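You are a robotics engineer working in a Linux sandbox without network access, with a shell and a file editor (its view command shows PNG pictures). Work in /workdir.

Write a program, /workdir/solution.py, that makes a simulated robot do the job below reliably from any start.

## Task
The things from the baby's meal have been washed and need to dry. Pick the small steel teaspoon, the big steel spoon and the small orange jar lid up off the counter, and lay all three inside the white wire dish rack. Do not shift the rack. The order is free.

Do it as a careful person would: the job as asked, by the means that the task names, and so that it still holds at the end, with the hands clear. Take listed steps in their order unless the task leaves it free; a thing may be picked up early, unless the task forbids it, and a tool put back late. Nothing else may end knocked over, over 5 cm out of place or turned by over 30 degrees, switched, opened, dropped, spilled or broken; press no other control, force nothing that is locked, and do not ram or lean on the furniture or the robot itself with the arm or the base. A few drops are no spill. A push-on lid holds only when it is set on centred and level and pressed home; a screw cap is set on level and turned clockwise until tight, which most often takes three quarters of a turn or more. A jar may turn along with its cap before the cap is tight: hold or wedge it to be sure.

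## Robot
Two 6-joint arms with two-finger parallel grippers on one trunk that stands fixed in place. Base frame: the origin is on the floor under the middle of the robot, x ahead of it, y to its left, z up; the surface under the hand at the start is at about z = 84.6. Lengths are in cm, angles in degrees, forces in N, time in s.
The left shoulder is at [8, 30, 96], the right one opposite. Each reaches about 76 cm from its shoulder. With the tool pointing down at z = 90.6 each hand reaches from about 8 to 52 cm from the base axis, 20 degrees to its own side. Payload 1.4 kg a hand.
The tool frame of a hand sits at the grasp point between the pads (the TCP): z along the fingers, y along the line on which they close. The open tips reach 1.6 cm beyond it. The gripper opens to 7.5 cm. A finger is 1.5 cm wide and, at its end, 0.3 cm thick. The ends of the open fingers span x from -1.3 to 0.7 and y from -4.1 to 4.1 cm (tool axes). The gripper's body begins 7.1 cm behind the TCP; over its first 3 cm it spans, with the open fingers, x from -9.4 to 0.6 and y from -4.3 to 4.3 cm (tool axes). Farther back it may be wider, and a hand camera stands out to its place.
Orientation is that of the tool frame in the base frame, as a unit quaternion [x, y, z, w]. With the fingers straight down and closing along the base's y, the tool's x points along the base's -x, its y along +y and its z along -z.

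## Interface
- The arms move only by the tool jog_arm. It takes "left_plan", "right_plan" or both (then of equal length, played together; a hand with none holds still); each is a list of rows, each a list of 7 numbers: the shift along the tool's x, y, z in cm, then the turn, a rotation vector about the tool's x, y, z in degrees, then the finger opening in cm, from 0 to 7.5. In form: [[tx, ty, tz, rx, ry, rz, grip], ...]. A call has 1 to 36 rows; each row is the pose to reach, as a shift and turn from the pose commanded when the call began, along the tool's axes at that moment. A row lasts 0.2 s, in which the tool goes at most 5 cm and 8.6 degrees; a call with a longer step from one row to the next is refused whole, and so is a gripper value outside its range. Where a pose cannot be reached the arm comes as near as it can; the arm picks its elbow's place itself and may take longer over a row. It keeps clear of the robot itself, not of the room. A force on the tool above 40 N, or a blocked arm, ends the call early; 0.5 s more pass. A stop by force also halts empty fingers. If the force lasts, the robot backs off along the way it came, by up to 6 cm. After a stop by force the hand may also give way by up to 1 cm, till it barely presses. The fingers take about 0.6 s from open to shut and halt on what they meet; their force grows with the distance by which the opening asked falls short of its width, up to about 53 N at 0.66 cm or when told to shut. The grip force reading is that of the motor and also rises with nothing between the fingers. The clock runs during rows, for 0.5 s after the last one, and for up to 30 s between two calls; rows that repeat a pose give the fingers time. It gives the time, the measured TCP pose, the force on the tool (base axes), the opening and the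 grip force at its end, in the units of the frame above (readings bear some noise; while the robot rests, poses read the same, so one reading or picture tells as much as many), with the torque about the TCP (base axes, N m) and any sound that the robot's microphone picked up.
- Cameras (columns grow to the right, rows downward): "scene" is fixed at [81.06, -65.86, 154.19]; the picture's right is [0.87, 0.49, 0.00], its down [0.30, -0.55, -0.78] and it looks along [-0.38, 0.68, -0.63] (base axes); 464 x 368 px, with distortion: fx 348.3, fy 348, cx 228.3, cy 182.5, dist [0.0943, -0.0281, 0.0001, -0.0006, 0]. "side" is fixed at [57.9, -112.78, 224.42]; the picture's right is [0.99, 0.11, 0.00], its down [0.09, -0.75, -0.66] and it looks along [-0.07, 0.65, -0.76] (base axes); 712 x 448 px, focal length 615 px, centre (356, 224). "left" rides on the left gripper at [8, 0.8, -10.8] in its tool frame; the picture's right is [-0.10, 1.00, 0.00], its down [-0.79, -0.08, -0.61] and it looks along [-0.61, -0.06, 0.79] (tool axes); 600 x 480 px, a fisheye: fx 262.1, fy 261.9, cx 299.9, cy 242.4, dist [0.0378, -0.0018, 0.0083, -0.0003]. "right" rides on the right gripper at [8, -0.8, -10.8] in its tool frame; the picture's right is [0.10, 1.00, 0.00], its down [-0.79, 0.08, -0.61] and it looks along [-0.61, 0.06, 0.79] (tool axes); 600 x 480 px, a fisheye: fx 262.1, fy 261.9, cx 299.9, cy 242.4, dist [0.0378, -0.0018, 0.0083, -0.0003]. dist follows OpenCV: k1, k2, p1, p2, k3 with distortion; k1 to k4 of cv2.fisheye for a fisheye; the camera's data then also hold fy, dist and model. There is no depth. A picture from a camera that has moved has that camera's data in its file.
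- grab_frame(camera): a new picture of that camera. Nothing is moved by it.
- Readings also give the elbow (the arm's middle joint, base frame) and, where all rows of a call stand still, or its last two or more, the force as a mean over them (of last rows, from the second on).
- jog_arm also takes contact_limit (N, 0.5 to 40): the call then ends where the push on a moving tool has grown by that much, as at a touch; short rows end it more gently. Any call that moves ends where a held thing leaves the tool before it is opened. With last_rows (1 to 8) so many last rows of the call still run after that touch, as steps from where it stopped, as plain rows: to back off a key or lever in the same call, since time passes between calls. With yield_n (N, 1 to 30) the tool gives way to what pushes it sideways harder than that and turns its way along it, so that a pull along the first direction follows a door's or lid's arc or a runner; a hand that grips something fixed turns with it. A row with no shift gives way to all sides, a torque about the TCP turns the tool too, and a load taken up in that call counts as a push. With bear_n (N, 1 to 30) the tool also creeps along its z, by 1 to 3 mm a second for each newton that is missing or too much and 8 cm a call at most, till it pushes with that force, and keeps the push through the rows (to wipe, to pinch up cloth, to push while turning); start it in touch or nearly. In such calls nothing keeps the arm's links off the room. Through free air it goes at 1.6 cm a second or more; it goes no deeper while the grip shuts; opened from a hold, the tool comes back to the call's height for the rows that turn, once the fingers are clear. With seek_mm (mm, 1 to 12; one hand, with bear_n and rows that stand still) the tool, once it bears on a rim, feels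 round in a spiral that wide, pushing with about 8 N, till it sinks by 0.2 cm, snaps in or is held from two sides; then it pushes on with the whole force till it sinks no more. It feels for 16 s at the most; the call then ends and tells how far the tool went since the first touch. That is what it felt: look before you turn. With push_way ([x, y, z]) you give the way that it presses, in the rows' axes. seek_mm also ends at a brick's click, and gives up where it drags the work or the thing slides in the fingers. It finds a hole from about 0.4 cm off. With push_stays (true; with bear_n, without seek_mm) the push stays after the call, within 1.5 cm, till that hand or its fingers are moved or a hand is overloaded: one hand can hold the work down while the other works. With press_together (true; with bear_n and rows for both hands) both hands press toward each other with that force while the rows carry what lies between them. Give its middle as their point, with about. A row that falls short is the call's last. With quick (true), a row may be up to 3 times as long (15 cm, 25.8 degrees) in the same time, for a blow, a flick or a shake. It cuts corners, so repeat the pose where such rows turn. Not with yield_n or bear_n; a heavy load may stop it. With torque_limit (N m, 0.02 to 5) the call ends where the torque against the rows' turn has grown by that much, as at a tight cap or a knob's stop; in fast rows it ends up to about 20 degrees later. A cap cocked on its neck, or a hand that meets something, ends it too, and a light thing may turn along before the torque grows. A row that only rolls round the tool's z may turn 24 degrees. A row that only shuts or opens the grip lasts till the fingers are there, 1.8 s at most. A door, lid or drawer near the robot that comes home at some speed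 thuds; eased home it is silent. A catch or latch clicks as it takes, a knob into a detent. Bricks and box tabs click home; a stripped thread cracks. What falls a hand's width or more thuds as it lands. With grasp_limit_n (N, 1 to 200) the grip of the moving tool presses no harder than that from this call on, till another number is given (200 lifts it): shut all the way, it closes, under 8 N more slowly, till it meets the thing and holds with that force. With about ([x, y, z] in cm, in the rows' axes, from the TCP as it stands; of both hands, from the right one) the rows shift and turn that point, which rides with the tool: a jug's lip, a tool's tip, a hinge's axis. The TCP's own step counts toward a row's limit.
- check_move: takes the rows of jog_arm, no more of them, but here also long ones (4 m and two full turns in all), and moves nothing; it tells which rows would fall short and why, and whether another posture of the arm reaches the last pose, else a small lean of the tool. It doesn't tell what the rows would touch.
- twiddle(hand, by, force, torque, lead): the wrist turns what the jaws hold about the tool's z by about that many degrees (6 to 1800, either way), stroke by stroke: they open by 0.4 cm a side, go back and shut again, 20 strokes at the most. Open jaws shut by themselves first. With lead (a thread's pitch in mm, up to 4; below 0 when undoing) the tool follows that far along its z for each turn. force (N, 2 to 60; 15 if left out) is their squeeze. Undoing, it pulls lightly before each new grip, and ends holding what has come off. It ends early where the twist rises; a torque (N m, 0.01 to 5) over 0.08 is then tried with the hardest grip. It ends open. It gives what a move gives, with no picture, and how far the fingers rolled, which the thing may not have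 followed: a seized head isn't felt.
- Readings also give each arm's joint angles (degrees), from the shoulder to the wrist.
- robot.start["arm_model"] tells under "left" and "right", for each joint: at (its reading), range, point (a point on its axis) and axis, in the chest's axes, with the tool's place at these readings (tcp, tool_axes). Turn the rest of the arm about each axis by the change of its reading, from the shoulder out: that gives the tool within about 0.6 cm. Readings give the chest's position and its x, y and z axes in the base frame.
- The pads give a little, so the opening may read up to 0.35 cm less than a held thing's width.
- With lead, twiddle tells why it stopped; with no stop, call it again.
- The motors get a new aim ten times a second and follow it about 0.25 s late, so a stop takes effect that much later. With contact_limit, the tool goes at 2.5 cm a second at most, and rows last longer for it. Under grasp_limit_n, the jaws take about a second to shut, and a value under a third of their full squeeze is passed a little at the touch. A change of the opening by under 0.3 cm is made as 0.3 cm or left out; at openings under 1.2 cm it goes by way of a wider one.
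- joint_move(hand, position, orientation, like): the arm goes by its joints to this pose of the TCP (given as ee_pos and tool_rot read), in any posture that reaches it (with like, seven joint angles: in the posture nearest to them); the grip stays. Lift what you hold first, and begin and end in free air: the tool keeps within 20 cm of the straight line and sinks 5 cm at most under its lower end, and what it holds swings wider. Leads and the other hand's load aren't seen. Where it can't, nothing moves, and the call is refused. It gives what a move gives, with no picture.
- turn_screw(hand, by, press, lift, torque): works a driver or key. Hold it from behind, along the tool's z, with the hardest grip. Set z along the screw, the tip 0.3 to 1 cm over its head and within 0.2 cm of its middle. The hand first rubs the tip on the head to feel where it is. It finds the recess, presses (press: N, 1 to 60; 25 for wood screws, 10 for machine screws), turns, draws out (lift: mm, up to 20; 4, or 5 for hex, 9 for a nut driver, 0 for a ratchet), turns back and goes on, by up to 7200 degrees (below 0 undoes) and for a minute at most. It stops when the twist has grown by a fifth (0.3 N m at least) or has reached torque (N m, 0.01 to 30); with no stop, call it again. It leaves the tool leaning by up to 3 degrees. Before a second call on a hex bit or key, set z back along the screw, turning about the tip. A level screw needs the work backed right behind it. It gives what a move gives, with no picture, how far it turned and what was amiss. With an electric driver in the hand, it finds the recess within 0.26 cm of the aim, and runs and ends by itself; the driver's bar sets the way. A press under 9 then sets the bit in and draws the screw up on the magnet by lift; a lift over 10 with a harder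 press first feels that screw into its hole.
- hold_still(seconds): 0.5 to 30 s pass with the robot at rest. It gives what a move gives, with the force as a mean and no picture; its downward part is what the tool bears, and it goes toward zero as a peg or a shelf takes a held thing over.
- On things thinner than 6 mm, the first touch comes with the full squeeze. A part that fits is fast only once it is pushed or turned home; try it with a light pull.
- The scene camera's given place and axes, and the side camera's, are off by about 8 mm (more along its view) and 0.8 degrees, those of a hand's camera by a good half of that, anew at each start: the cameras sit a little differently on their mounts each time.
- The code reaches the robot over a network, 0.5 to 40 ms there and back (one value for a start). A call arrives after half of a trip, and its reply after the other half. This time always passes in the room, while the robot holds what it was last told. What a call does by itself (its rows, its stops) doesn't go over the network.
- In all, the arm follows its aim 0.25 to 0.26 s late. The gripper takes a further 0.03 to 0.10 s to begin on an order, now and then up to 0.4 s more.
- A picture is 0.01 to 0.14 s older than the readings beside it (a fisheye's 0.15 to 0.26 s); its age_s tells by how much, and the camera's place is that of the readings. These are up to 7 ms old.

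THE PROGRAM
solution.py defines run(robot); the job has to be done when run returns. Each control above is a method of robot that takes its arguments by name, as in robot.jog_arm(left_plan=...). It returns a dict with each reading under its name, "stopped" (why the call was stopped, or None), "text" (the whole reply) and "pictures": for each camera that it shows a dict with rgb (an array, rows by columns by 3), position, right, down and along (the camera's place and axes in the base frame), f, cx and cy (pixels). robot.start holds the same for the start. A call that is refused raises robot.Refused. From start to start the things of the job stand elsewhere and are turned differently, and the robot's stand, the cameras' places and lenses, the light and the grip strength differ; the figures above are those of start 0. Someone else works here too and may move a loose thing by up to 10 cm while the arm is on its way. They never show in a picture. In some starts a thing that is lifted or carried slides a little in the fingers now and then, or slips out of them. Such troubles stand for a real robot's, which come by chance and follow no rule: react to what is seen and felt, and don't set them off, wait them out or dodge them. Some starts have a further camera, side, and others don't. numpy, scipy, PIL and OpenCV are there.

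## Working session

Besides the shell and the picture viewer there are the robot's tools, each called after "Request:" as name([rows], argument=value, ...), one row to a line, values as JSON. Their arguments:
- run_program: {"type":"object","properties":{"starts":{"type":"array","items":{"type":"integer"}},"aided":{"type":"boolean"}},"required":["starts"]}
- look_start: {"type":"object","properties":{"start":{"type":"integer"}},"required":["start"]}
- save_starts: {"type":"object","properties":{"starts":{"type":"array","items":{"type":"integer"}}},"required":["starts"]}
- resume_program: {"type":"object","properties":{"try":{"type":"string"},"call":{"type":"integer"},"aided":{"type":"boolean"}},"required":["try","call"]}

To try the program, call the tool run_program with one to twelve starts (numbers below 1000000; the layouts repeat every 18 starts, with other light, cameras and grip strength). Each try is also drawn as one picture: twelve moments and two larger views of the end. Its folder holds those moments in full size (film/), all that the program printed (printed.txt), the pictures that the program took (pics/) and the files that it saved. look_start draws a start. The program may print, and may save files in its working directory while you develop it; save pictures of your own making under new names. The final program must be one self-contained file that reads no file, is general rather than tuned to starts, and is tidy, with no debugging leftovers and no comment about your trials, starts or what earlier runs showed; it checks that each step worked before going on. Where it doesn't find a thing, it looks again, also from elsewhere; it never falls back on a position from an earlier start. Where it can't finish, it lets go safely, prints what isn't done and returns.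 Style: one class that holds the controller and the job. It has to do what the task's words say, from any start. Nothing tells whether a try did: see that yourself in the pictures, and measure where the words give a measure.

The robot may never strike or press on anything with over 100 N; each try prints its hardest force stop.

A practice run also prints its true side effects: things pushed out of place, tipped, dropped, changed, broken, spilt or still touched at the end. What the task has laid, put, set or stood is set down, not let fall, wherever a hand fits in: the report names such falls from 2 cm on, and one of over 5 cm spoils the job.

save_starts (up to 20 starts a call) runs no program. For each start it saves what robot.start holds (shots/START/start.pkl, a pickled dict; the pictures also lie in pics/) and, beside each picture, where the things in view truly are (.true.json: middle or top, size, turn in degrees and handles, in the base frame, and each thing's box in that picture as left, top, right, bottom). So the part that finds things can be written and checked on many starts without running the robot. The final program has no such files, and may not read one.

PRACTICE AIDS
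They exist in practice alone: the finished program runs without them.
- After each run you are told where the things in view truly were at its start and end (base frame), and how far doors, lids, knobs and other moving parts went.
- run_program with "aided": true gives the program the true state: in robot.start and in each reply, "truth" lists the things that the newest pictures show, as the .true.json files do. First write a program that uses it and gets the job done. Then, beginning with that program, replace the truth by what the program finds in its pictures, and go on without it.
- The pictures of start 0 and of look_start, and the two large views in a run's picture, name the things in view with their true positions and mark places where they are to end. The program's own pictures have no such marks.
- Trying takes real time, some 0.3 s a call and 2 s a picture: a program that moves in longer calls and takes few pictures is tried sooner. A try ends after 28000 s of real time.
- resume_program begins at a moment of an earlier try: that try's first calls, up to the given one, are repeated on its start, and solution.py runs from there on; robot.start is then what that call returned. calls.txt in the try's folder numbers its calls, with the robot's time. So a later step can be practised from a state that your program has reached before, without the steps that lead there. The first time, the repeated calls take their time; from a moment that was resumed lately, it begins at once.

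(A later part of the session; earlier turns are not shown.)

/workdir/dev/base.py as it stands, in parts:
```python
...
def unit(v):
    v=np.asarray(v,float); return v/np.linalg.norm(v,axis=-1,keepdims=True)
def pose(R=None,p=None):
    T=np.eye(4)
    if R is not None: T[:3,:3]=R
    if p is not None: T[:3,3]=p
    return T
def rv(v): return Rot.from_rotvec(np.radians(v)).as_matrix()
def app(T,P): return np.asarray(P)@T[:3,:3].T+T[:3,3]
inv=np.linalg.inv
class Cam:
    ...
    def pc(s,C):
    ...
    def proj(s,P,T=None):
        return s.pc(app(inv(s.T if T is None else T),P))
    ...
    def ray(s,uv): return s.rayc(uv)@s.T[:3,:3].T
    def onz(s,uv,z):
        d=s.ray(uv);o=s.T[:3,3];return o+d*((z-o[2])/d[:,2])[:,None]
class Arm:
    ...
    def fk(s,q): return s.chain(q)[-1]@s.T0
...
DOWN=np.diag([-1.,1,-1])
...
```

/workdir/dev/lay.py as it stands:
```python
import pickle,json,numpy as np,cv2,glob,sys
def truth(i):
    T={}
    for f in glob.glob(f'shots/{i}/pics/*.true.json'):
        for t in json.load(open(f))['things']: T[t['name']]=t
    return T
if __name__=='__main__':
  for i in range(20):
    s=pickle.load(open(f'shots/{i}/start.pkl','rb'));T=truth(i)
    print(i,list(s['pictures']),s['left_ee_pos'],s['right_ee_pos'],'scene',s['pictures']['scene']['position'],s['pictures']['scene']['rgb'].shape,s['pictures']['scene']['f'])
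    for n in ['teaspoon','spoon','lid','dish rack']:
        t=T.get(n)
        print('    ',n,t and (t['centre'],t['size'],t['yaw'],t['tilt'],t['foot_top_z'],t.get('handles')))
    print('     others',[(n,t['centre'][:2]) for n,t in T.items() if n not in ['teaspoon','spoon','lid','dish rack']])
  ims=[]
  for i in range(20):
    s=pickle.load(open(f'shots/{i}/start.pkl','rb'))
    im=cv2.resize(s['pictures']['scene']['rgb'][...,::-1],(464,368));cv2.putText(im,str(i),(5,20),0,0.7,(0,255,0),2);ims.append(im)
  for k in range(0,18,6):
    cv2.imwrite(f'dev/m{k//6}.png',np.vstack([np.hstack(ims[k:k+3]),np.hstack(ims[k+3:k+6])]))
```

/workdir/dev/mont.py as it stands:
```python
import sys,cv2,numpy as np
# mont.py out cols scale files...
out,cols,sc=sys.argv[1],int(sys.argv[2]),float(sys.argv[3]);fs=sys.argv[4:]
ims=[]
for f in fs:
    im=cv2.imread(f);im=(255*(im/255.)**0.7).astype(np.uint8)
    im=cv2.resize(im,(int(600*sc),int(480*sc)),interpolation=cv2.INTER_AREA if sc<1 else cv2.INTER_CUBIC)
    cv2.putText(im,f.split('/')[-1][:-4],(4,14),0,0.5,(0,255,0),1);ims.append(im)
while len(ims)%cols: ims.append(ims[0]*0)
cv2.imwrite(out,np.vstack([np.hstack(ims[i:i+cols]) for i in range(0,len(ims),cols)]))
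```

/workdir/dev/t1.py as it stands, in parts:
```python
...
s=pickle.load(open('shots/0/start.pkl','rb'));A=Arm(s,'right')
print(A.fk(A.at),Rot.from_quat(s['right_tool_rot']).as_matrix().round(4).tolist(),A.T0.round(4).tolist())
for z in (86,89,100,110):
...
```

View /workdir/dev/a.png

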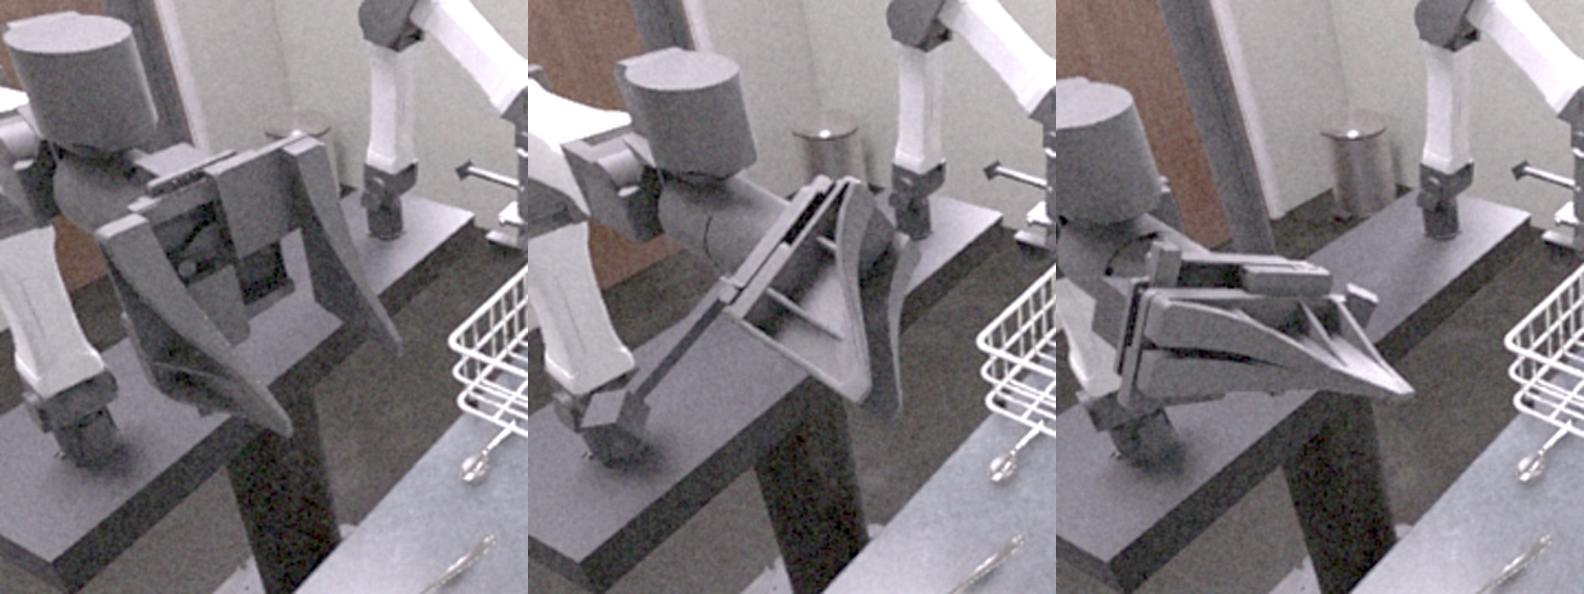

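View /workdir/dev/b.png

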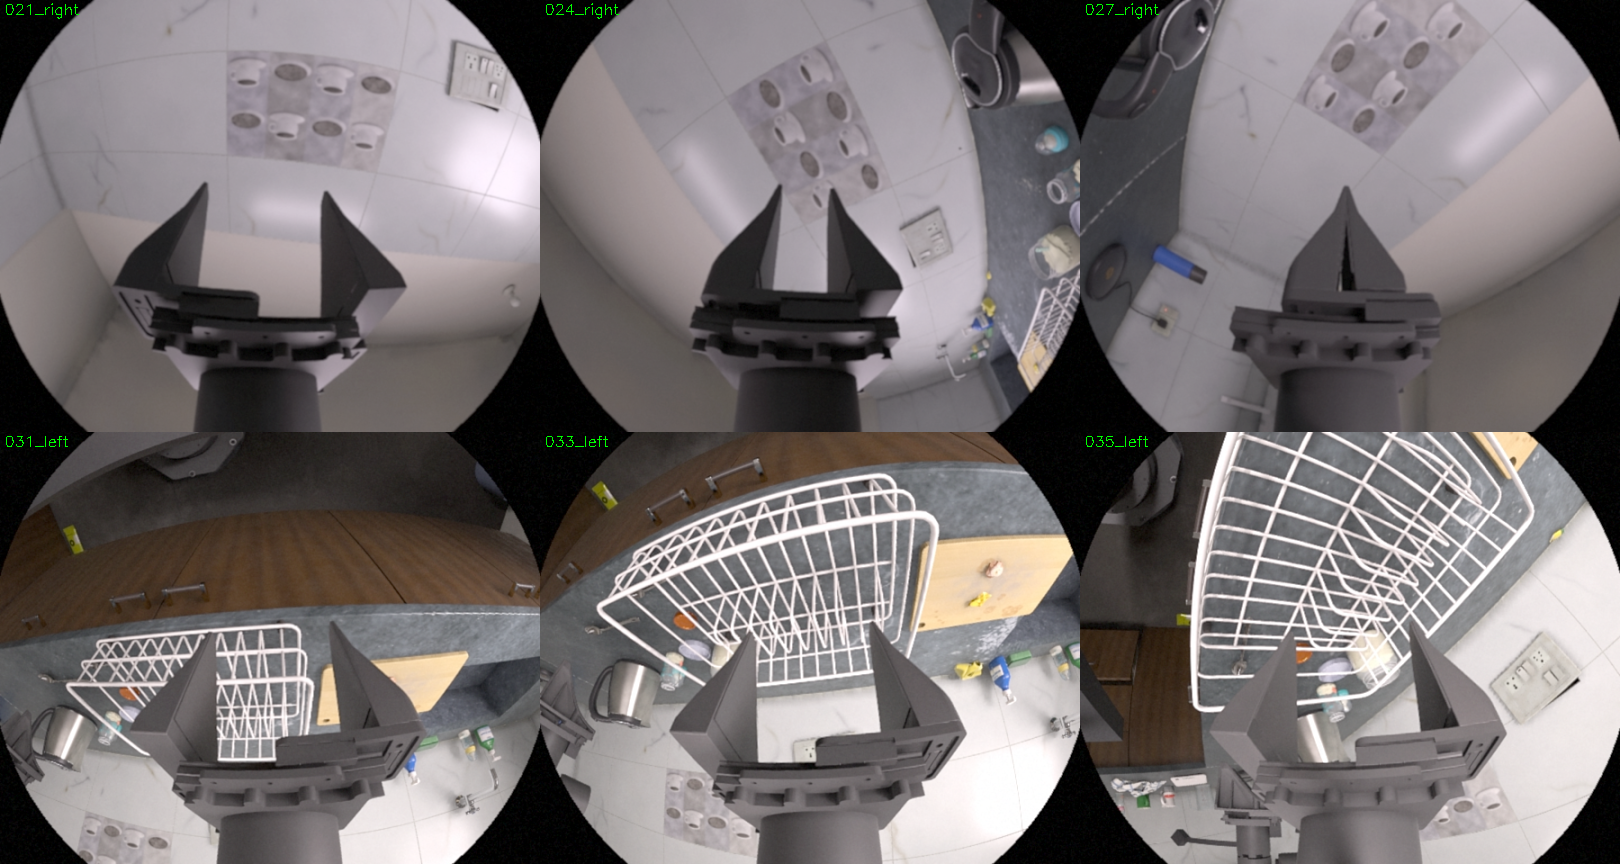

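```bash
cd /workdir; cat > dev/t2.py <<'E'
import sys;sys.path.insert(0,'dev')
from base import *
from lay import truth
import pickle
np.set_printoptions(precision=1,suppress=True)
s=pickle.load(open('shots/5/start.pkl','rb'));c=Cam(s['pictures']['scene']);t=truth(5)['dish rack']
W=pose(rv([0,0,t['yaw']]),[*t['centre'][:2],t['foot_top_z'][0]])
def U(pts,z): return app(inv(W),c.onz(np.array(pts)/4+[190-.4,160-.4],W[2,3]+z))
print('top',U([[135,190],[160,163],[790,83],[830,100],[1058,545],[1030,583],[270,692],[215,655]],12.2))
print('bottom',U([[195,278],[735,207],[790,235],[965,630],[935,665],[280,757]],2))
print('cross',U([[208,368],[265,361],[338,351],[393,344],[448,336],[503,329],[558,321],[611,314],[663,306],[716,299],[769,292]],2))
print('long',U([[448,336],[484,458],[540,628]],2))
print('feet',U([[190,315],[725,245],[275,750],[905,660]],0))
print('hoop top',U([[370,408],[845,347],[915,510],[412,585]],7))
print('hoop bot',U([[365,470],[818,408],[893,578],[405,645]],2))
print('mid',U([[193,221],[750,147],[1015,595],[985,627],[275,730]],7))
print('cross top',U([[192,163],[247,153],[322,143],[712,95],[767,87]],12.2))
E
python3 dev/t2.py
```

```text
top [[ 19.5 -11.   12.2]
 [ 18.  -12.5  12.2]
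 [-15.2 -12.8  12.2]
 [-16.8 -11.4  12.2]
 [-17.5  13.5  12.2]
 [-15.6  15.   12.2]
 [ 17.5  15.2  12.2]
 [ 19.5  13.3  12.2]]
bottom [[ 16.1 -11.8   2. ]
 [-14.5 -12.1   2. ]
 [-16.9  -9.8   2. ]
 [-17.   13.    2. ]
 [-14.9  14.4   2. ]
 [ 16.4  14.4   2. ]]
cross [[ 16.4  -6.2   2. ]
 [ 13.3  -6.1   2. ]
 [  9.3  -6.2   2. ]
 [  6.3  -6.2   2. ]
 [  3.3  -6.2   2. ]
 [  0.3  -6.2   2. ]
 [ -2.7  -6.3   2. ]
 [ -5.7  -6.3   2. ]
 [ -8.6  -6.4   2. ]
 [-11.5  -6.4   2. ]
 [-14.5  -6.4   2. ]]
long [[ 3.3 -6.2  2. ]
 [ 3.3  1.1  2. ]
 [ 2.9 10.2  2. ]]
feet [[ 16.6 -10.7   0. ]
 [-14.  -10.9   0. ]
 [ 16.4  13.4   0. ]
 [-14.5  13.3   0. ]]
hoop top [[  9.4   0.    7. ]
 [-14.7   0.    7. ]
 [-14.7   8.9   7. ]
 [  9.5   9.3   7. ]]
hoop bot [[  9.4   0.8   2. ]
 [-14.5   0.7   2. ]
 [-14.7  10.    2. ]
 [  9.5  10.1   2. ]]
mid [[ 16.3 -12.2   7. ]
 [-14.3 -12.6   7. ]
 [-17.4  13.5   7. ]
 [-15.5  14.7   7. ]
 [ 17.   15.    7. ]]
cross top [[ 16.4 -12.3  12.2]
 [ 13.5 -12.5  12.2]
 [  9.6 -12.5  12.2]
 [-11.  -12.6  12.2]
 [-14.  -12.7  12.2]]
```

```bash
cd /workdir; cat > dev/rackfit.py <<'E'
import sys;sys.path.insert(0,'dev')
from base import *
from lay import truth
import pickle
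from scipy.optimize import least_squares,minimize
from scipy import ndimage as ni
np.set_printoptions(precision=2,suppress=True,linewidth=180)
P0=dict(at=18.6,bt=14.1,zt=12.15,rt=2.2,am=18.2,bm=13.7,zm=7,rm=2.2,ab=17.9,bb=13.3,zb=2,rb=2.2,zc=2,zl=1.7,l0=-7.4,l1=-0.2,l2=9,c0=15.4,c1=12.3,c2=8.4,dc=3,h0=-.2,h1=9,hz=8,hi=0.3,cb=13.3,ct=14.0,hu=0.)
def line(a,b,n):
    t=(np.arange(n)+.5)/n;a=np.array(a,float);b=np.array(b,float)
    return a+np.outer(t,b-a),np.tile(unit(b-a),(n,1))
def model(p):
    o=[]
    for a,b,z,r,w in((p['at'],p['bt'],p['zt'],p['rt'],.35),(p['am'],p['bm'],p['zm'],p['rm'],.2),(p['ab'],p['bb'],p['zb'],p['rb'],.28)):
        for s in(1,-1):
            o.append((*line([r-a,s*b,z],[a-r,s*b,z],32),w));o.append((*line([s*a,r-b,z],[s*a,b-r,z],24),w))
            for s2 in(1,-1):
                t=np.radians([15,35,55,75]);o.append((np.c_[s*(a-r+r*np.cos(t)),s2*(b-r+r*np.sin(t)),z+0*t],np.c_[-s*np.sin(t),s2*np.cos(t),0*t],w))
    us=[p['c0'],p['c1']]+[p['c2']-i*p['dc'] for i in range(9)]
    for i,u in enumerate(us):
        o.append((*line([u,-12,p['zc']],[u,12,p['zc']],18),.18))
        for s in(1,-1):o.append((*line([u,s*p['cb'],3],[u,s*p['ct'],11.5],6),.18))
        if i>1:
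            u+=p['hu']
            o.append((*line([u,p['h0']+1.5,p['hz']],[u,p['h1']-1.5,p['hz']],5),.16))
            o.append((*line([u,p['h0'],2.5],[u,p['h0']+p['hi'],6.5],3),.16));o.append((*line([u,p['h1'],2.5],[u,p['h1']-p['hi'],6.5],3),.16))
    for k in('l0','l1','l2'):o.append((*line([-17,p[k],p['zl']],[17,p[k],p['zl']],30),.2))
    return np.vstack([a for a,b,w in o]),np.vstack([b for a,b,w in o]),np.concatenate([[w]*len(a) for a,b,w in o])
def samp(g,uv): return cv2.remap(g,uv[...,0].astype('f4'),uv[...,1].astype('f4'),cv2.INTER_LINEAR,borderValue=0)
def gray(c): return np.sqrt(c.rgb.min(2).astype('f4')/255)
def match(c,g,M,P,D,Rr,reach):
    C=app(M,P);uv=c.pc(C);t=unit(c.pc(app(M,P+.1*D))-uv);n=np.c_[-t[:,1],t[:,0]]
    w=Rr*c.f[0]/np.linalg.norm(C,axis=1)
    s=np.linspace(-reach,reach,int(reach*8)+1)
    f=lambda off:samp(g,uv[:,None]+(s[None]+off[:,None])[...,None]*n[:,None])
    mid=(f(0*w)+f(.6*w)+f(-.6*w))/3;l=f(w+1.5);r=f(-w-1.5)
    sc=mid-(l+r)/2;k=(sc*np.exp(-.5*(s/reach)**2)).argmax(1);i=np.arange(len(k))
    for _ in range(3):
        k=np.clip(k,1,len(s)-2);k=k+np.argmax([sc[i,k-1],sc[i,k],sc[i,k+1]],0)-1
    ok=((mid-np.maximum(l,r))[i,k]>.06)&(k>0)&(k<len(s)-1)&(np.abs(l-r)[i,k]<0.6*sc[i,k])
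    return ok,uv+s[k,None]*n,n
def dT(x): return pose(rv(x[3:]),x[:3])
def ridge(g,k):
    return np.clip(cv2.morphologyEx(cv2.GaussianBlur(g,(0,0),.6),cv2.MORPH_TOPHAT,cv2.getStructuringElement(cv2.MORPH_ELLIPSE,(k,k))),0,.2)
def draw(c,M,P,s=2):
    im=cv2.resize(c.rgb[...,::-1],None,fx=s,fy=s,interpolation=cv2.INTER_CUBIC)
    for u,v in (c.pc(app(M,P))+.5)*s-.5:
        if abs(u)+abs(v)<5000:cv2.circle(im,(int(round(u)),int(round(v))),1,(0,0,255),-1)
    return im
if __name__=='__main__':
    V=[]
    for i in range(20):
        s=pickle.load(open(f'shots/{i}/start.pkl','rb'));t=truth(i)['dish rack'];W=pose(rv([0,0,t['yaw']]),[*t['centre'][:2],t['foot_top_z'][0]])
        V.append((Cam(s['pictures']['scene']),W))
    for n,r,l in pickle.load(open('runs/002_start0/log.pkl','rb')):
        if n!='scene' and l['right_ee_pos'][2]<120:V.append((Cam(r['pictures'][n]),V[0][1]))
    p=dict(P0);P,D,Rr=model(p);Ms=[];G=[];rng=np.random.default_rng(0)
    for c,W in V:
        g=gray(c);G.append(g);r=ridge(g,15 if c.fish else 7);r=cv2.GaussianBlur(r,(0,0),1.5)-cv2.GaussianBlur(r,(0,0),6);M=inv(c.T)@W
        f=lambda x:-samp(r,c.pc(app(dT(x)@M,P[::2]))[None]).sum()
        X=rng.normal(size=(1500,6))*([.5]*3+[2]*3 if c.fish else [.5]*6);X=X[np.argsort([f(x) for x in X])[:5]]
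        b=min((minimize(f,x,method='Powell',options=dict(xtol=1e-2,ftol=1e-3),bounds=None) if 0 else minimize(f,x,method='Nelder-Mead',options=dict(initial_simplex=x+np.r_[np.zeros((1,6)),np.eye(6)*.5],xatol=.02,fatol=.01)) for x in X),key=lambda b:b.fun)
        Ms.append(dT(b.x)@M)
    keys=list(p)
    for it,reach in enumerate((4,3,3,2,2,1.5,1.5)):
        P,D,Rr=model(p);ms=[match(c,g,M,P,D,Rr,reach*(1.6 if c.fish else 1)) for (c,W),g,M in zip(V,G,Ms)]
        x0=np.r_[[p[k] for k in keys],np.zeros(6*len(V))]
        def res(x):
            q=dict(zip(keys,x));P=model(q)[0];o=[[100*(q['at']-18.65),100*(q['zt']-12.15)]]
            for j,((c,W),M,(ok,uv,n)) in enumerate(zip(V,Ms,ms)):
                o.append(((c.pc(app(M@dT(x[len(keys)+6*j:][:6]),P[ok]))-uv[ok])*n[ok]).sum(1))
            return np.concatenate(o)
        x=x0
        for k in range(2):
            r=res(x);J=np.array([(res(x+1e-4*e)-r)/1e-4 for e in np.eye(len(x))]).T;d=0*x
            for _ in range(5):
                w=1/(1+((r+J@d)/(reach/4))**2);d=-np.linalg.solve(J.T@(J*w[:,None])+1e-3*np.eye(len(x)),J.T@(w*r))
            x=x+d
        p=dict(zip(keys,x));Ms=[M@dT(x[len(keys)+6*j:][:6]) for j,M in enumerate(Ms)]
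        print(len(r),np.median(abs(res(x))))
    print({k:round(float(v),2) for k,v in p.items()})
    for (c,W),M,m in zip(V,Ms,ms):
        T=W@inv(M);print(c.fish,m[0].sum(),T[:3,3]-c.T[:3,3],Rot.from_matrix(T[:3,:3]@c.T[:3,:3].T).as_rotvec(degrees=True))
    P=model(p)[0]
    cv2.imwrite('dev/a.png',draw(V[-2][0],Ms[-2],P));cv2.imwrite('dev/b.png',draw(V[5][0],Ms[5],P,3)[400:,500:])
E
time python3 dev/rackfit.py
```

```text
15508 0.6934585524059667
15079 0.18247521636735353
15087 0.21552009050198695
14736 0.17160782995710303
14746 0.16338848160067748
14397 0.1565700882185943
14354 0.1465654469886838
{'at': 18.65, 'bt': 14.14, 'zt': 12.15, 'rt': 1.89, 'am': 18.47, 'bm': 13.97, 'zm': 7.28, 'rm': 1.85, 'ab': 18.11, 'bb': 13.62, 'zb': 2.15, 'rb': 1.91, 'zc': 2.13, 'zl': 1.85, 'l0': -7.94, 'l1': -0.28, 'l2': 8.98, 'c0': 15.48, 'c1': 12.49, 'c2': 8.51, 'dc': 2.99, 'h0': -0.53, 'h1': 9.45, 'hz': 9.4, 'hi': 0.41, 'cb': 13.51, 'ct': 14.09, 'hu': 0.4}
False 350 [ 0.81  1.22 -0.36] [-0.25 -0.33  0.01]
False 618 [ 0.3   0.02 -1.33] [-0.87 -0.27 -0.05]
False 481 [ 0.88 -0.49  0.1 ] [0.19 1.49 0.04]
False 488 [ 0.3   0.21 -0.49] [ 0.03 -0.18  0.17]
False 477 [-0.3   0.84 -0.05] [-1.27  0.06 -0.22]
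False 656 [0.22 0.73 0.96] [-0.23  0.62 -0.36]
False 526 [0.41 0.59 0.78] [-0.12  0.81 -0.38]
False 594 [-0.13 -0.36  0.17] [ 0.54 -0.39 -0.43]
False 617 [ 0.43  0.14 -0.1 ] [-0.11 -0.49 -0.3 ]
False 509 [-0.7  -0.78 -0.79] [-0.32 -0.64 -0.48]
False 535 [-2.32  1.04 -0.67] [-0.61 -1.19 -0.36]
False 512 [-0.25  0.51 -1.25] [-0.16  0.11  0.05]
False 529 [ 0.31  0.7  -1.19] [0.08 0.21 0.68]
False 576 [0.8  0.63 0.32] [-0.34 -0.11 -0.45]
False 516 [ 1.35  0.26 -0.23] [ 1.18  0.22 -0.53]
False 576 [ 0.68 -0.01 -0.84] [-0.01  0.02  0.99]
False 556 [-1.36  0.18 -1.32] [ 0.76 -0.04 -0.28]
False 447 [-0.97  0.31 -1.06] [-0.67 -0.19 -0.21]
False 623 [-0.21  0.49 -0.2 ] [ 0.47 -0.14  0.76]
False 536 [ 0.48  0.13 -0.49] [ 0.11 -0.03 -0.25]
True 385 [0.23 0.39 0.36] [ 2.95  0.81 -2.19]
True 394 [-0.14 -0.04  0.38] [ 2.6   1.37 -2.89]
True 386 [-0.23 -0.5   0.31] [ 2.07  2.35 -2.02]
True 276 [-0.42 -0.47 -0.12] [ 2.13  2.59 -2.73]
True 440 [-0.44 -1.34  0.05] [0.03 3.52 0.26]
True 357 [-0.42 -0.78 -0.67] [ 1.34  3.91 -1.07]
True 399 [-0.14 -0.03 -0.23] [-0.41  0.96 -0.66]
True 547 [-0.49  0.33  0.13] [ 0.37  1.45 -0.42]
True 446 [-0.08  0.34  0.1 ] [0.64 1.18 0.17]
real	0m13.980s
user	0m16.180s
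sys	0m0.224s
```

View /workdir/dev/a.png

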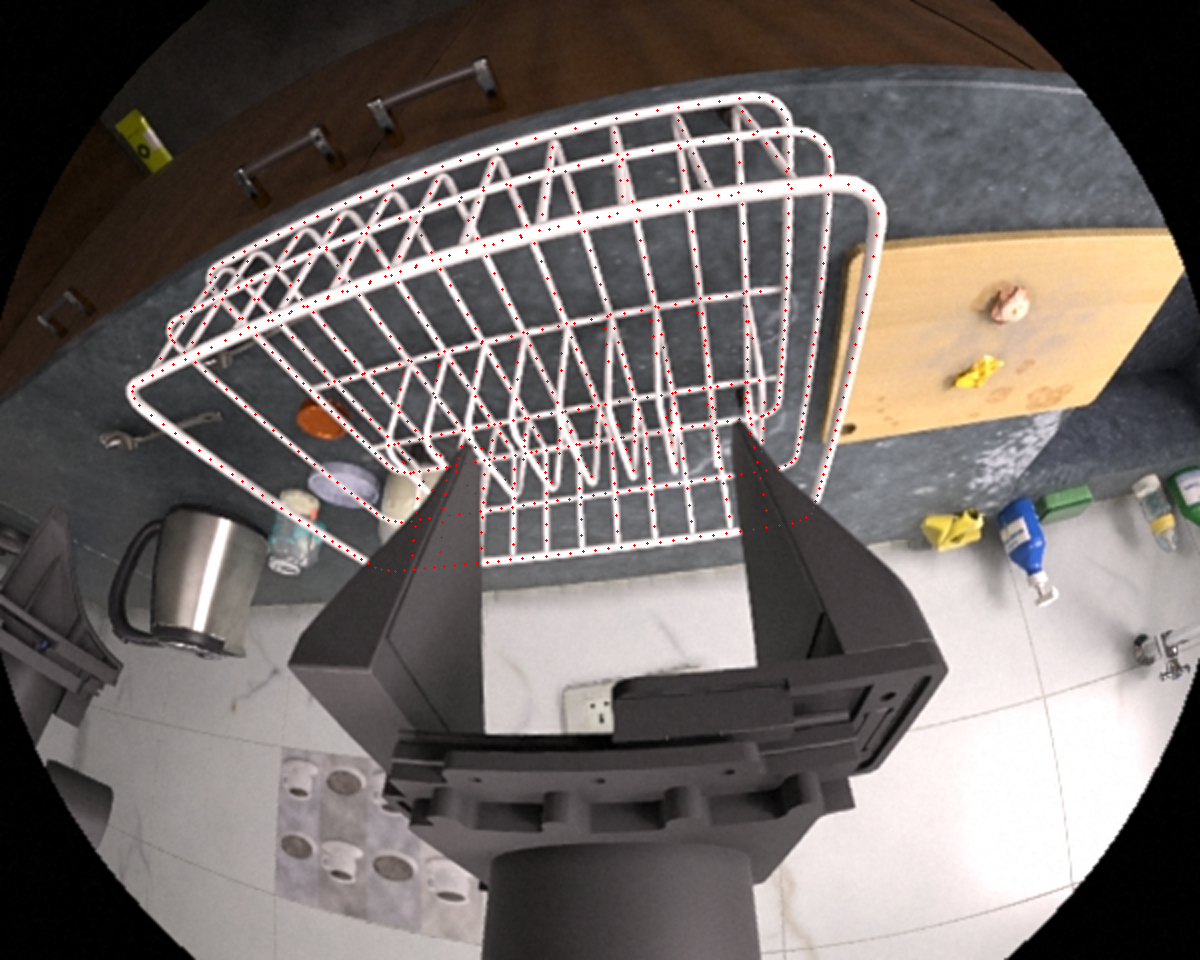

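```bash
cd /workdir
python3 - <<'E'
import cv2,numpy as np
P='runs/002_start0/pics/'
o=[]
for n in ('021','024'):
    im=cv2.imread(P+n+'_right.png')[190:400,115:465];im=(255*(np.clip(im/180.,0,1))**0.5).astype(np.uint8)
    im=cv2.resize(im,None,fx=3,fy=3,interpolation=cv2.INTER_CUBIC);o.append(im)
cv2.imwrite('dev/a.png',np.vstack(o))
E
```

```text
(no output)
```

View /workdir/dev/a.png

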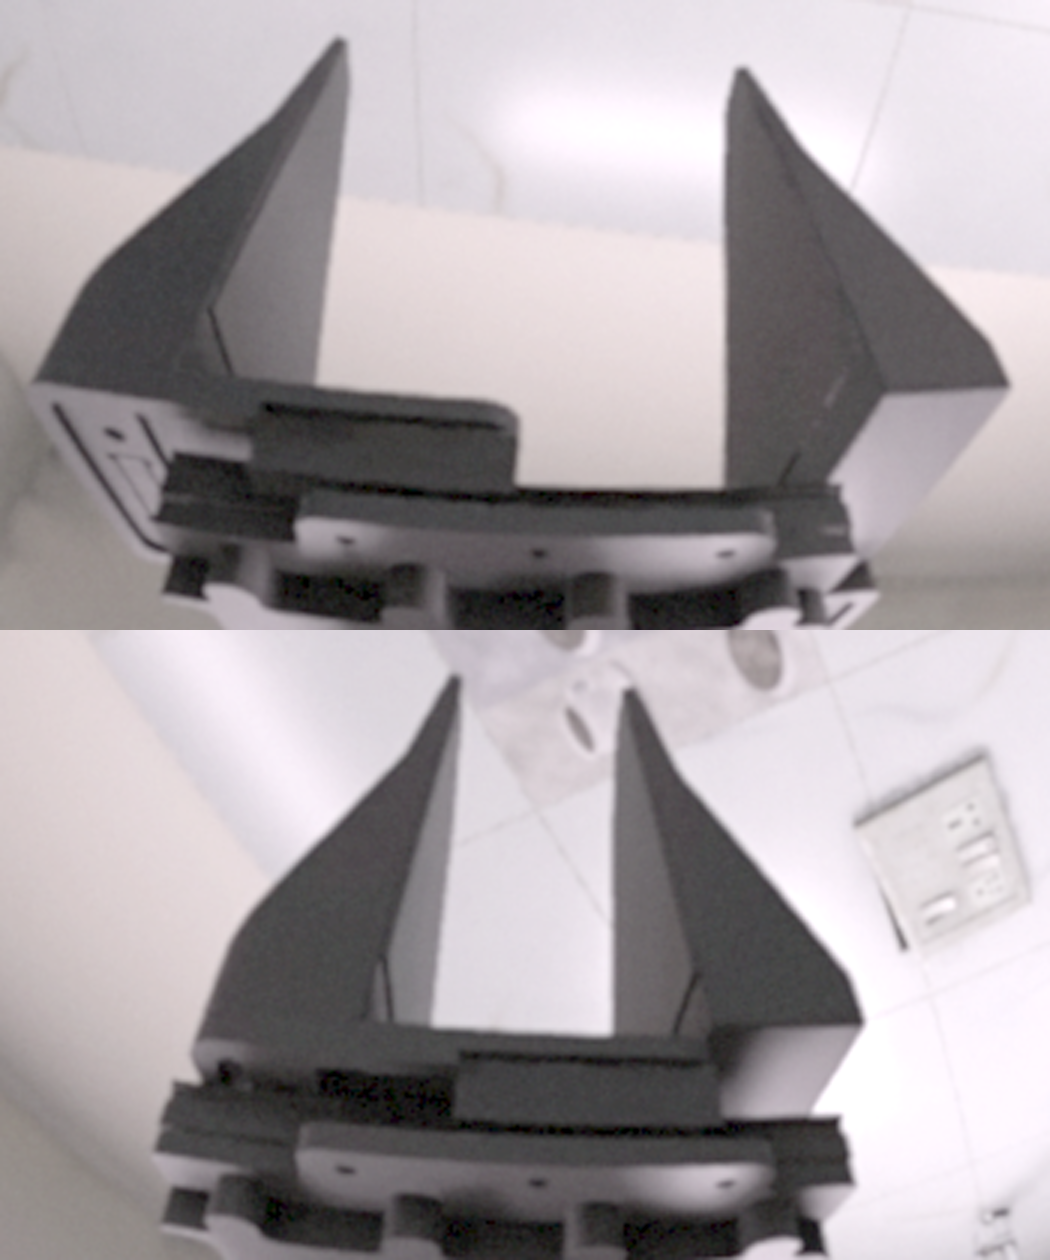

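```bash
cd /workdir; cat > dev/t3.py <<'E'
import sys;sys.path.insert(0,'dev')
from base import *
import pickle
np.set_printoptions(precision=2,suppress=True)
L=pickle.load(open('runs/002_start0/log.pkl','rb'))
n,r,l=L[0];c=Cam(r['pictures']['right']);T=pose(Rot.from_quat(l['right_tool_rot']).as_matrix(),l['right_ee_pos']);c.T=inv(T)@c.T;print(c.T)
def tri(a,b,side):
    d=c.ray((np.array([a,np.array(b)-[0,630]])+.5)/3-.5+[115,190]);o=np.array([c.T[:3,3],c.T[:3,3]+[0,side*(7.5-3.02)/2,0]])
    A=[np.eye(3)-np.outer(x,x) for x in d];return np.linalg.solve(sum(A),sum(a@p for a,p in zip(A,o)))
for nm,a,b,s in [('tip',(340,38),(456,675),-1),('tip',(742,67),(630,687),1),('kink',(275,115),(408,755),-1),('kink',(803,152),(683,778),1),('sh',(95,272),(240,925),-1),('sh',(990,340),(848,970),1),('base',(30,380),(193,1040),-1),('base',(1010,385),(864,1022),1),('in',(212,305),(385,955),-1),('innerbase',(885,393),(712,1028),1)]:
    print(nm,tri(a,b,s))
for a,s in [((351,85),-1),((340,200),-1),((316,385),-1),((727,110),1),((724,250),1),((724,485),1),((340,38),-1),((742,67),1)]:
    d=c.ray((np.array([a])+.5)/3-.5+[115,190])[0];print(c.T[:3,3]+d*(s*3.8-.2-c.T[1,3])/d[1])
# overlay
def edges(w):
    E=[]
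    def box(x0,x1,y0,y1,z0,z1):
        import itertools
        C=list(itertools.product((x0,x1),(y0,y1),(z0,z1)))
        for a in C:
            for b in C:
                if a<b and sum(p!=q for p,q in zip(a,b))==1:E.append((a,b))
    box(-9.4,.6,-4.3,4.3,-10.1,-7.1)
    for s in(1,-1):
        y=s*w/2;P=[(0.7,y,1.6),(-.8,y,1.6),(-9.4,y,-6.),(-9.4,y,-7.1),(.6,y,-7.1)]
        E+= [(P[i],P[i-1]) for i in range(5)]
    box(7,9,-1.8,.2,-11.8,-9.8)
    E.append(((-4.4,0,-10),(-4.4,0,-24)))
    return E
o=[]
for n,r,l in L:
    if n=='scene' and l['right_ee_pos'][2]>120:
        c=Cam(r['pictures']['scene']);c.T=pose(rv([-.25,-.33,0])@c.T[:3,:3],c.T[:3,3]+[.81,1.22,-.36]);T=pose(Rot.from_quat(l['right_tool_rot']).as_matrix(),l['right_ee_pos'])
        im=(255*(np.clip(c.rgb[...,::-1]/150.,0,1))**0.55).astype(np.uint8);im=cv2.resize(im,None,fx=2.2,fy=2.2,interpolation=cv2.INTER_CUBIC)
        for e in edges(l['right_gripper_width']):
            u=(c.proj(app(T,np.array(e)))*2.2).astype(int);cv2.line(im,tuple(map(int,u[0])),tuple(map(int,u[1])),(0,0,255),1)
        o.append(im[40:600,:520])
cv2.imwrite('dev/a.png',np.hstack(o))
E
python3 dev/t3.py
```

```text
[[  0.1   -0.79  -0.61   8.07]
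 [  1.     0.08   0.06  -0.78]
 [ -0.    -0.61   0.79 -10.91]
 [  0.     0.     0.     1.  ]]
tip [ 0.62 -4.17  2.01]
tip [0.63 3.64 2.13]
kink [ 0.61 -4.68 -0.65]
kink [ 0.19  4.48 -0.01]
sh [ 0.19 -6.48 -4.15]
sh [ 0.78  5.97 -4.8 ]
base [ 0.42 -6.44 -6.21]
base [ 0.73  6.   -5.57]
in [ 0.59 -4.37 -4.77]
innerbase [ 0.78  3.99 -5.69]
[-0.44 -4.    2.  ]
[-2.12 -4.    0.45]
[-3.93 -4.   -2.67]
[-0.47  3.6   2.24]
[-2.34  3.6   0.06]
[-4.64  3.6  -3.88]
[ 0.98 -4.    1.36]
[0.7  3.6  2.03]
```

View /workdir/dev/a.png

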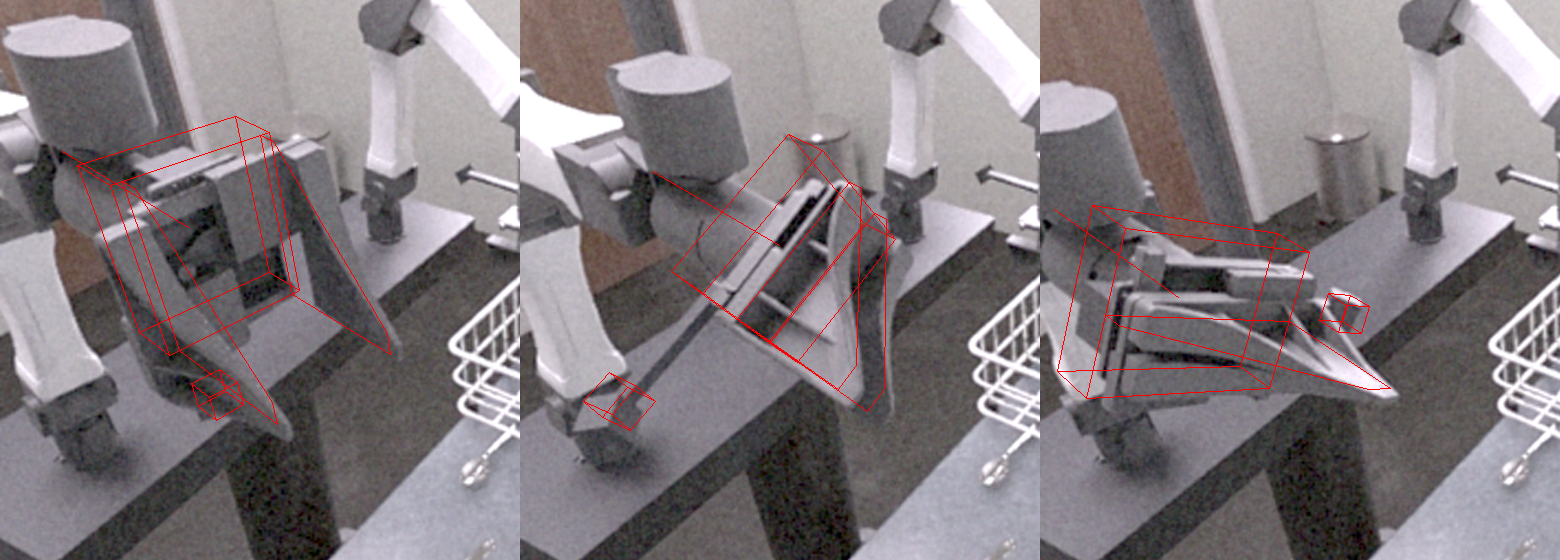

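```bash
cd /workdir; cat > dev/plan0.py <<'E'
import sys;sys.path.insert(0,'dev')
from base import *
from lay import truth
import pickle,itertools
np.set_printoptions(precision=1,suppress=True,linewidth=200)
def ik(T):
    R=T[:,:3,:3];w=T[:,:3,3]+R@[-4.4,0,-16.63]-[6,-30,96]
    q1=np.arctan2(w[:,1],w[:,0]);o=np.c_[np.cos(q1),np.sin(q1),0*q1];l=np.c_[-np.sin(q1),np.cos(q1),0*q1]
    z=R[:,:,2];pitch=np.pi/2+np.arctan2(-z[:,2],(z*o).sum(1));q5=np.arcsin((z*l).sum(1))
    x0=o*np.cos(pitch)[:,None]-np.outer(np.sin(pitch),[0,0,1])
    q6=np.arctan2(-(x0*R[:,:,1]).sum(1),(x0*R[:,:,0]).sum(1))
    r=np.hypot(w[:,0],w[:,1])-2-7.39*np.sin(pitch);h=w[:,2]-7.39*np.cos(pitch);d=np.hypot(r,h)
    b=np.arccos(np.clip((d*d-26.4**2-25.23**2)/(2*26.4*25.23),-1,1));q2=np.arctan2(r,h)-np.arctan2(25.23*np.sin(b),26.4+25.23*np.cos(b))
    q3=b+np.radians(13.77)
    return np.degrees(np.c_[q1,q2,q3,pitch-q2-q3,np.pi/2-q5,q6]),51.63-d,w+[6,-30,96]-6*x0
def spheres(w):
    F=[(.4,.15,1.3,.3),(-.4,.15,1.3,.3),(.3,.35,0,.4),(-1.5,.35,0,.4),(0,.7,-2,.75),(-2.7,.7,-2,.75),(-.4,1.2,-4.3,1.15),(-3.6,1.2,-4.3,1.1)]+[(x,1.3,-6,1.1) for x in(-.4,-3,-5.5,-8)]
    S=[(x,s*(w/2+y),z,r) for x,y,z,r in F for s in(1,-1)]
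    S+=[(x,y,-8.2,1.1) for x in(-.4,-4.4,-8.4) for y in(-3.6,-1.2,1.2,3.6)]+[(-4.4,0,z,3.) for z in(-11,-14,-17,-20)]+[(2.5,-.2,-9,.6),(4.5,-.4,-9.8,.6),(6.3,-.6,-10.5,.6),(8.4,-.8,-11.4,1.7)]
    return np.array(S)
def clear(T,W,w,motor):
    S=spheres(w);M=inv(W)@T;P=np.einsum('nij,kj->nki',M[:,:3,:3],S[:,:3])+M[:,None,:3,3]
    P=np.concatenate([P,app(inv(W),motor)[:,None]],1);r=np.r_[S[:,3],3.8]
    z=P[...,2];d=np.abs(P[...,:2])-[16.75,12.25];sd=np.linalg.norm(np.maximum(d,0),axis=-1)+np.minimum(d.max(-1),0)-1.9+.053*np.clip(12.15-z,0,10)
    wall=np.hypot(sd,np.maximum(z-12.15,0)+np.maximum(2.15-z,0))-.35-r
    hoop=np.linalg.norm(np.maximum(np.abs(P-[-3.1,4.45,4.7])-[12,5,4.7],0),axis=-1)-.2-r
    fl=(z-np.where(sd<0,2.3,0)-r)[:,12:]
    return np.minimum(np.minimum(wall,hoop).min(1),fl.min(1))
def E(seq,a,p):
    T=np.tile(np.eye(4),(len(a),1,1));T[:,:3,:3]=Rot.from_euler(seq,a,degrees=True).as_matrix();T[:,:3,3]=p;return T
def ev(T,W,w):
    q,sl,m=ik(T);ok=(sl>1.0)&(abs(q[:,3])<82)&(abs(q[:,4]-90)<80)&(abs(q[:,5])<110)
    c=np.full(len(T),-9.);c[ok]=clear(T[ok],W,w,m[ok]);return c,q
TIP=pose(DOWN)@pose(p=[0,0,-1.4])
if __name__=='__main__':
  s=pickle.load(open('shots/0/start.pkl','rb'));A=Arm(s,'right');q=np.array([20,30,70,40,120,50.]);print(ik(A.fk(q)[None])[0])
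  for i in range(18):
    t=truth(i);k=t['dish rack'];z0=k['foot_top_z'][0];W=pose(rv([0,0,k['yaw']]),[*k['centre'][:2],z0])
    g=np.array(list(itertools.product(range(-90,140,5),range(-30,60,3),(0,))),float)
    T=E('ZYX',g*[1,-1,1],[*t['lid']['centre'][:2],z0+.4])@TIP;c,q=ev(T,W,6.6);j=c.argmax();o=f'{i} lid {g[j]} {c[j]:.1f}'
    g=np.array(list(itertools.product(range(-90,140,5),range(-30,60,3),(-7,7))),float)
    T=E('ZYX',g*[1,-1,1],[*t['lid']['centre'][:2],z0+.6])@TIP;c,q=ev(T,W,6.6);j=c.argmax();o+=f' side {g[j]} {c[j]:.1f}'
    print(o)
    # placements: best clearance for each tilt, level closing
    for nm,yaws,sides in(('lid',range(-60,150,10),(0,)),('lid15',range(-60,150,10),(-15,15)),('spoon',[k['yaw']+a+b for a in(-45,-30,-15,0,15,30,45) for b in(0,180)],(0,)),('spoon25',[k['yaw']+a+b for a in(-45,-30,-15,0,15,30,45) for b in(0,180)],(-25,25))):
        o=[]
        for tilt in(-10,0,10,20,30,40,48):
            g=np.array(list(itertools.product(yaws,[tilt],sides,np.arange(-14,14.1,2),(-10,-8,-6,-4,0,4))),float)
            T=E('ZYX',g[:,:3]*[1,-1,1],app(W,np.c_[g[:,3:],np.full(len(g),2.9)]))@TIP;c,q=ev(T,W,6.2 if 'lid' in nm else 2.5);o.append(c.max())
        print('     ',nm,np.array(o))
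E
time python3 dev/plan0.py
```

```text
[[ 20.   29.9  70.2  39.9 120.   50. ]]
0 lid [85. 48.  0.] 1.0 side [-90. -27.   7.] 1.7
      lid [-1.3 -1.1 -0.9  0.2  0.1  0.4  0.6]
      lid15 [0.1 0.2 0.1 0.2 0.4 0.4 0.5]
      spoon [-1.2 -1.3 -0.7  0.3 -0.   1.6  1.2]
      spoon25 [ 1.1  0.9 -0.   0.6  1.2  1.3  0.6]
1 lid [85. 48.  0.] 1.0 side [-85. -27.   7.] 1.7
      lid [-1.2 -1.1 -1.1  0.1  0.   0.3  0.6]
      lid15 [0.1 0.3 0.1 0.2 0.3 0.5 0.5]
      spoon [-1.2 -1.3 -0.7  0.3 -0.   0.5  1.2]
      spoon25 [ 1.1  0.4 -0.   0.1  1.2  1.3  0.6]
2 lid [70. 48.  0.] 0.4 side [80. 48. -7.] 0.7
      lid [-9.  -9.  -9.  -9.  -0.5 -0.3  0.1]
      lid15 [-1.  -1.  -0.9  0.   0.   0.1  0.1]
      spoon [-9.  -9.  -9.  -9.  -0.4 -0.   0. ]
      spoon25 [-0.7 -0.9 -0.5  0.1  0.  -0.3  0.6]
3 lid [85. 48.  0.] 0.9 side [-85. -27.   7.] 1.6
      lid [-1.1 -1.1 -1.   0.1  0.   0.6  0.5]
      lid15 [-0.1  0.3  0.2  0.1  0.2  0.4  0.7]
      spoon [-1.2 -1.3 -0.7  0.3 -0.   1.6  1.2]
      spoon25 [ 1.1  0.9 -0.   0.6  1.2  1.3  0.6]
4 lid [90. 48.  0.] 1.0 side [-80. -30.   7.] 1.4
      lid [-1.3 -9.  -9.  -0.4  0.1 -0.2  0.4]
      lid15 [-0.3 -0.9 -0.4  0.1  0.   0.2  0.6]
      spoon [-9.  -9.  -9.  -0.5 -0.  -0.   1.2]
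      spoon25 [ 1.1  0.3 -0.   0.1  0.   1.3  0.6]
5 lid [-90. -30.   0.] 1.7 side [-80. -27.   7.] 1.8
      lid [-1.1 -9.  -9.   0.   0.   0.1  0.5]
      lid15 [-0.3 -0.8 -0.2  0.2  0.1  0.5  0.6]
      spoon [-1.3 -9.  -9.   0.3 -0.  -0.   1.2]
      spoon25 [ 0.8  0.4 -0.   0.1  0.4  1.3  0.6]
6 lid [75. 48.  0.] 0.3 side [85. 48. -7.] 0.6
      lid [-9.  -9.  -9.  -9.  -0.9 -0.1 -0. ]
      lid15 [-0.9 -1.  -1.  -0.7 -0.  -0.1  0. ]
      spoon [-9.  -9.  -9.  -9.  -0.9 -0.   0. ]
      spoon25 [-0.9 -0.9 -0.7  0.1  0.  -0.4  0.2]
7 lid [70. 51.  0.] 0.1 side [80. 51. -7.] 0.2
      lid [-9.  -9.  -9.  -9.  -0.5 -0.2 -0. ]
      lid15 [-0.9 -0.9 -0.9 -0.5  0.1 -0.   0.1]
      spoon [-9.  -9.  -9.  -9.  -0.9 -0.   0. ]
      spoon25 [-0.7 -0.9 -0.5  0.1  0.  -0.3  0.6]
8 lid [-80. -27.   0.] 1.7 side [-80. -27.   7.] 1.9
      lid [-0.3 -0.5  0.5  0.   0.2  0.6  0.6]
      lid15 [0.3 1.1 0.3 0.2 0.5 0.7 0.6]
      spoon [ 0.7 -0.2  0.5  0.3  1.7  1.6  1.2]
      spoon25 [1.2 1.3 1.3 1.3 1.2 1.5 0.6]
9 lid [-90. -30.   0.] 1.7 side [-80. -27.   7.] 1.7
      lid [-1.1 -1.1 -0.9  0.2  0.1  0.5  0.6]
      lid15 [-0.2  0.6  0.2  0.1  0.3  0.3  0.6]
      spoon [-1.2 -1.3 -0.7  0.3 -0.   1.6  1.2]
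      spoon25 [ 1.1  0.9 -0.   0.6  1.2  1.3  0.6]
10 lid [85. 48.  0.] 1.0 side [-90. -27.   7.] 1.6
      lid [-1.1 -1.  -0.9  0.2  0.1  0.5  0.6]
      lid15 [-0.2  0.6  0.3  0.1  0.3  0.3  0.6]
      spoon [-1.2 -1.3 -0.7  0.3 -0.   1.6  1.2]
      spoon25 [ 1.1  0.9 -0.   0.6  1.2  1.3  0.6]
11 lid [-90. -30.   0.] 1.7 side [-75. -27.   7.] 1.8
      lid [-0.9 -0.8 -0.1 -0.   0.2  0.4  0.5]
      lid15 [0.2 0.6 0.4 0.2 0.2 0.4 0.6]
      spoon [-0.9 -0.9  0.1  0.3  0.   1.6  1.2]
      spoon25 [1.2 0.9 0.5 1.3 1.2 1.3 0.6]
12 lid [75. 48.  0.] 0.5 side [85. 48. -7.] 0.8
      lid [-9.  -9.  -9.  -1.1  0.1 -0.1  0.6]
      lid15 [-0.9 -0.8 -0.9  0.2  0.1 -0.1  0.6]
      spoon [-1.2 -9.  -9.  -1.  -0.2 -0.   0.7]
      spoon25 [ 1.1  0.2 -0.4  0.1  0.   1.2  0.6]
13 lid [80. 48.  0.] 0.7 side [-90. -27.   7.] 1.6
      lid [-1.1 -1.1 -0.9  0.1  0.1  0.5  0.6]
      lid15 [-0.2  0.1  0.2  0.1  0.3  0.3  0.6]
      spoon [-1.2 -0.9 -0.7  0.3 -0.   1.6  1.2]
      spoon25 [ 1.1  0.9 -0.   0.6  1.2  1.3  0.6]
14 lid [-90. -30.   0.] 1.7 side [-75. -27.   7.] 1.9
      lid [-1.  -0.9  0.1  0.3  0.2  0.4  0.6]
      lid15 [-0.1  0.6  0.3  0.4  0.3  0.6  0.6]
      spoon [-0.9 -1.1  0.1  0.3  0.   1.6  1.2]
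      spoon25 [ 1.2  0.9 -0.   0.6  1.2  1.3  0.6]
15 lid [75. 51.  0.] 0.2 side [85. 51. -7.] 0.4
      lid [-9.  -9.  -9.  -1.   0.  -0.2  0.5]
      lid15 [-0.8 -0.9 -0.7  0.2  0.1  0.   0.5]
      spoon [-9.  -9.  -9.  -1.  -0.2 -0.   1.2]
      spoon25 [ 1.1  0.8 -0.3  0.1  0.   1.3  0.6]
16 lid [80. 48.  0.] 1.0 side [-90. -30.   7.] 1.4
      lid [-1.3 -9.  -9.  -0.   0.1  0.4  0.5]
      lid15 [-0.3 -0.7 -0.2  0.1  0.   0.4  0.6]
      spoon [-1.2 -9.  -9.   0.3 -0.  -0.   1.2]
      spoon25 [ 1.1  0.4 -0.   0.1  1.2  1.3  0.6]
17 lid [-5. 30.  0.] 4.4 side [-5. 27.  7.] 4.2
      lid [-9.  -9.  -9.  -9.  -1.1 -0.2  0. ]
      lid15 [-0.9 -1.1 -9.  -0.7 -0.2 -0.1 -0. ]
      spoon [-9.  -9.  -9.  -9.  -0.9 -0.4  0. ]
      spoon25 [-1.1 -0.9 -0.9 -0.7  0.  -0.3 -0.1]
real	0m4.514s
user	0m4.128s
sys	0m0.138s
```

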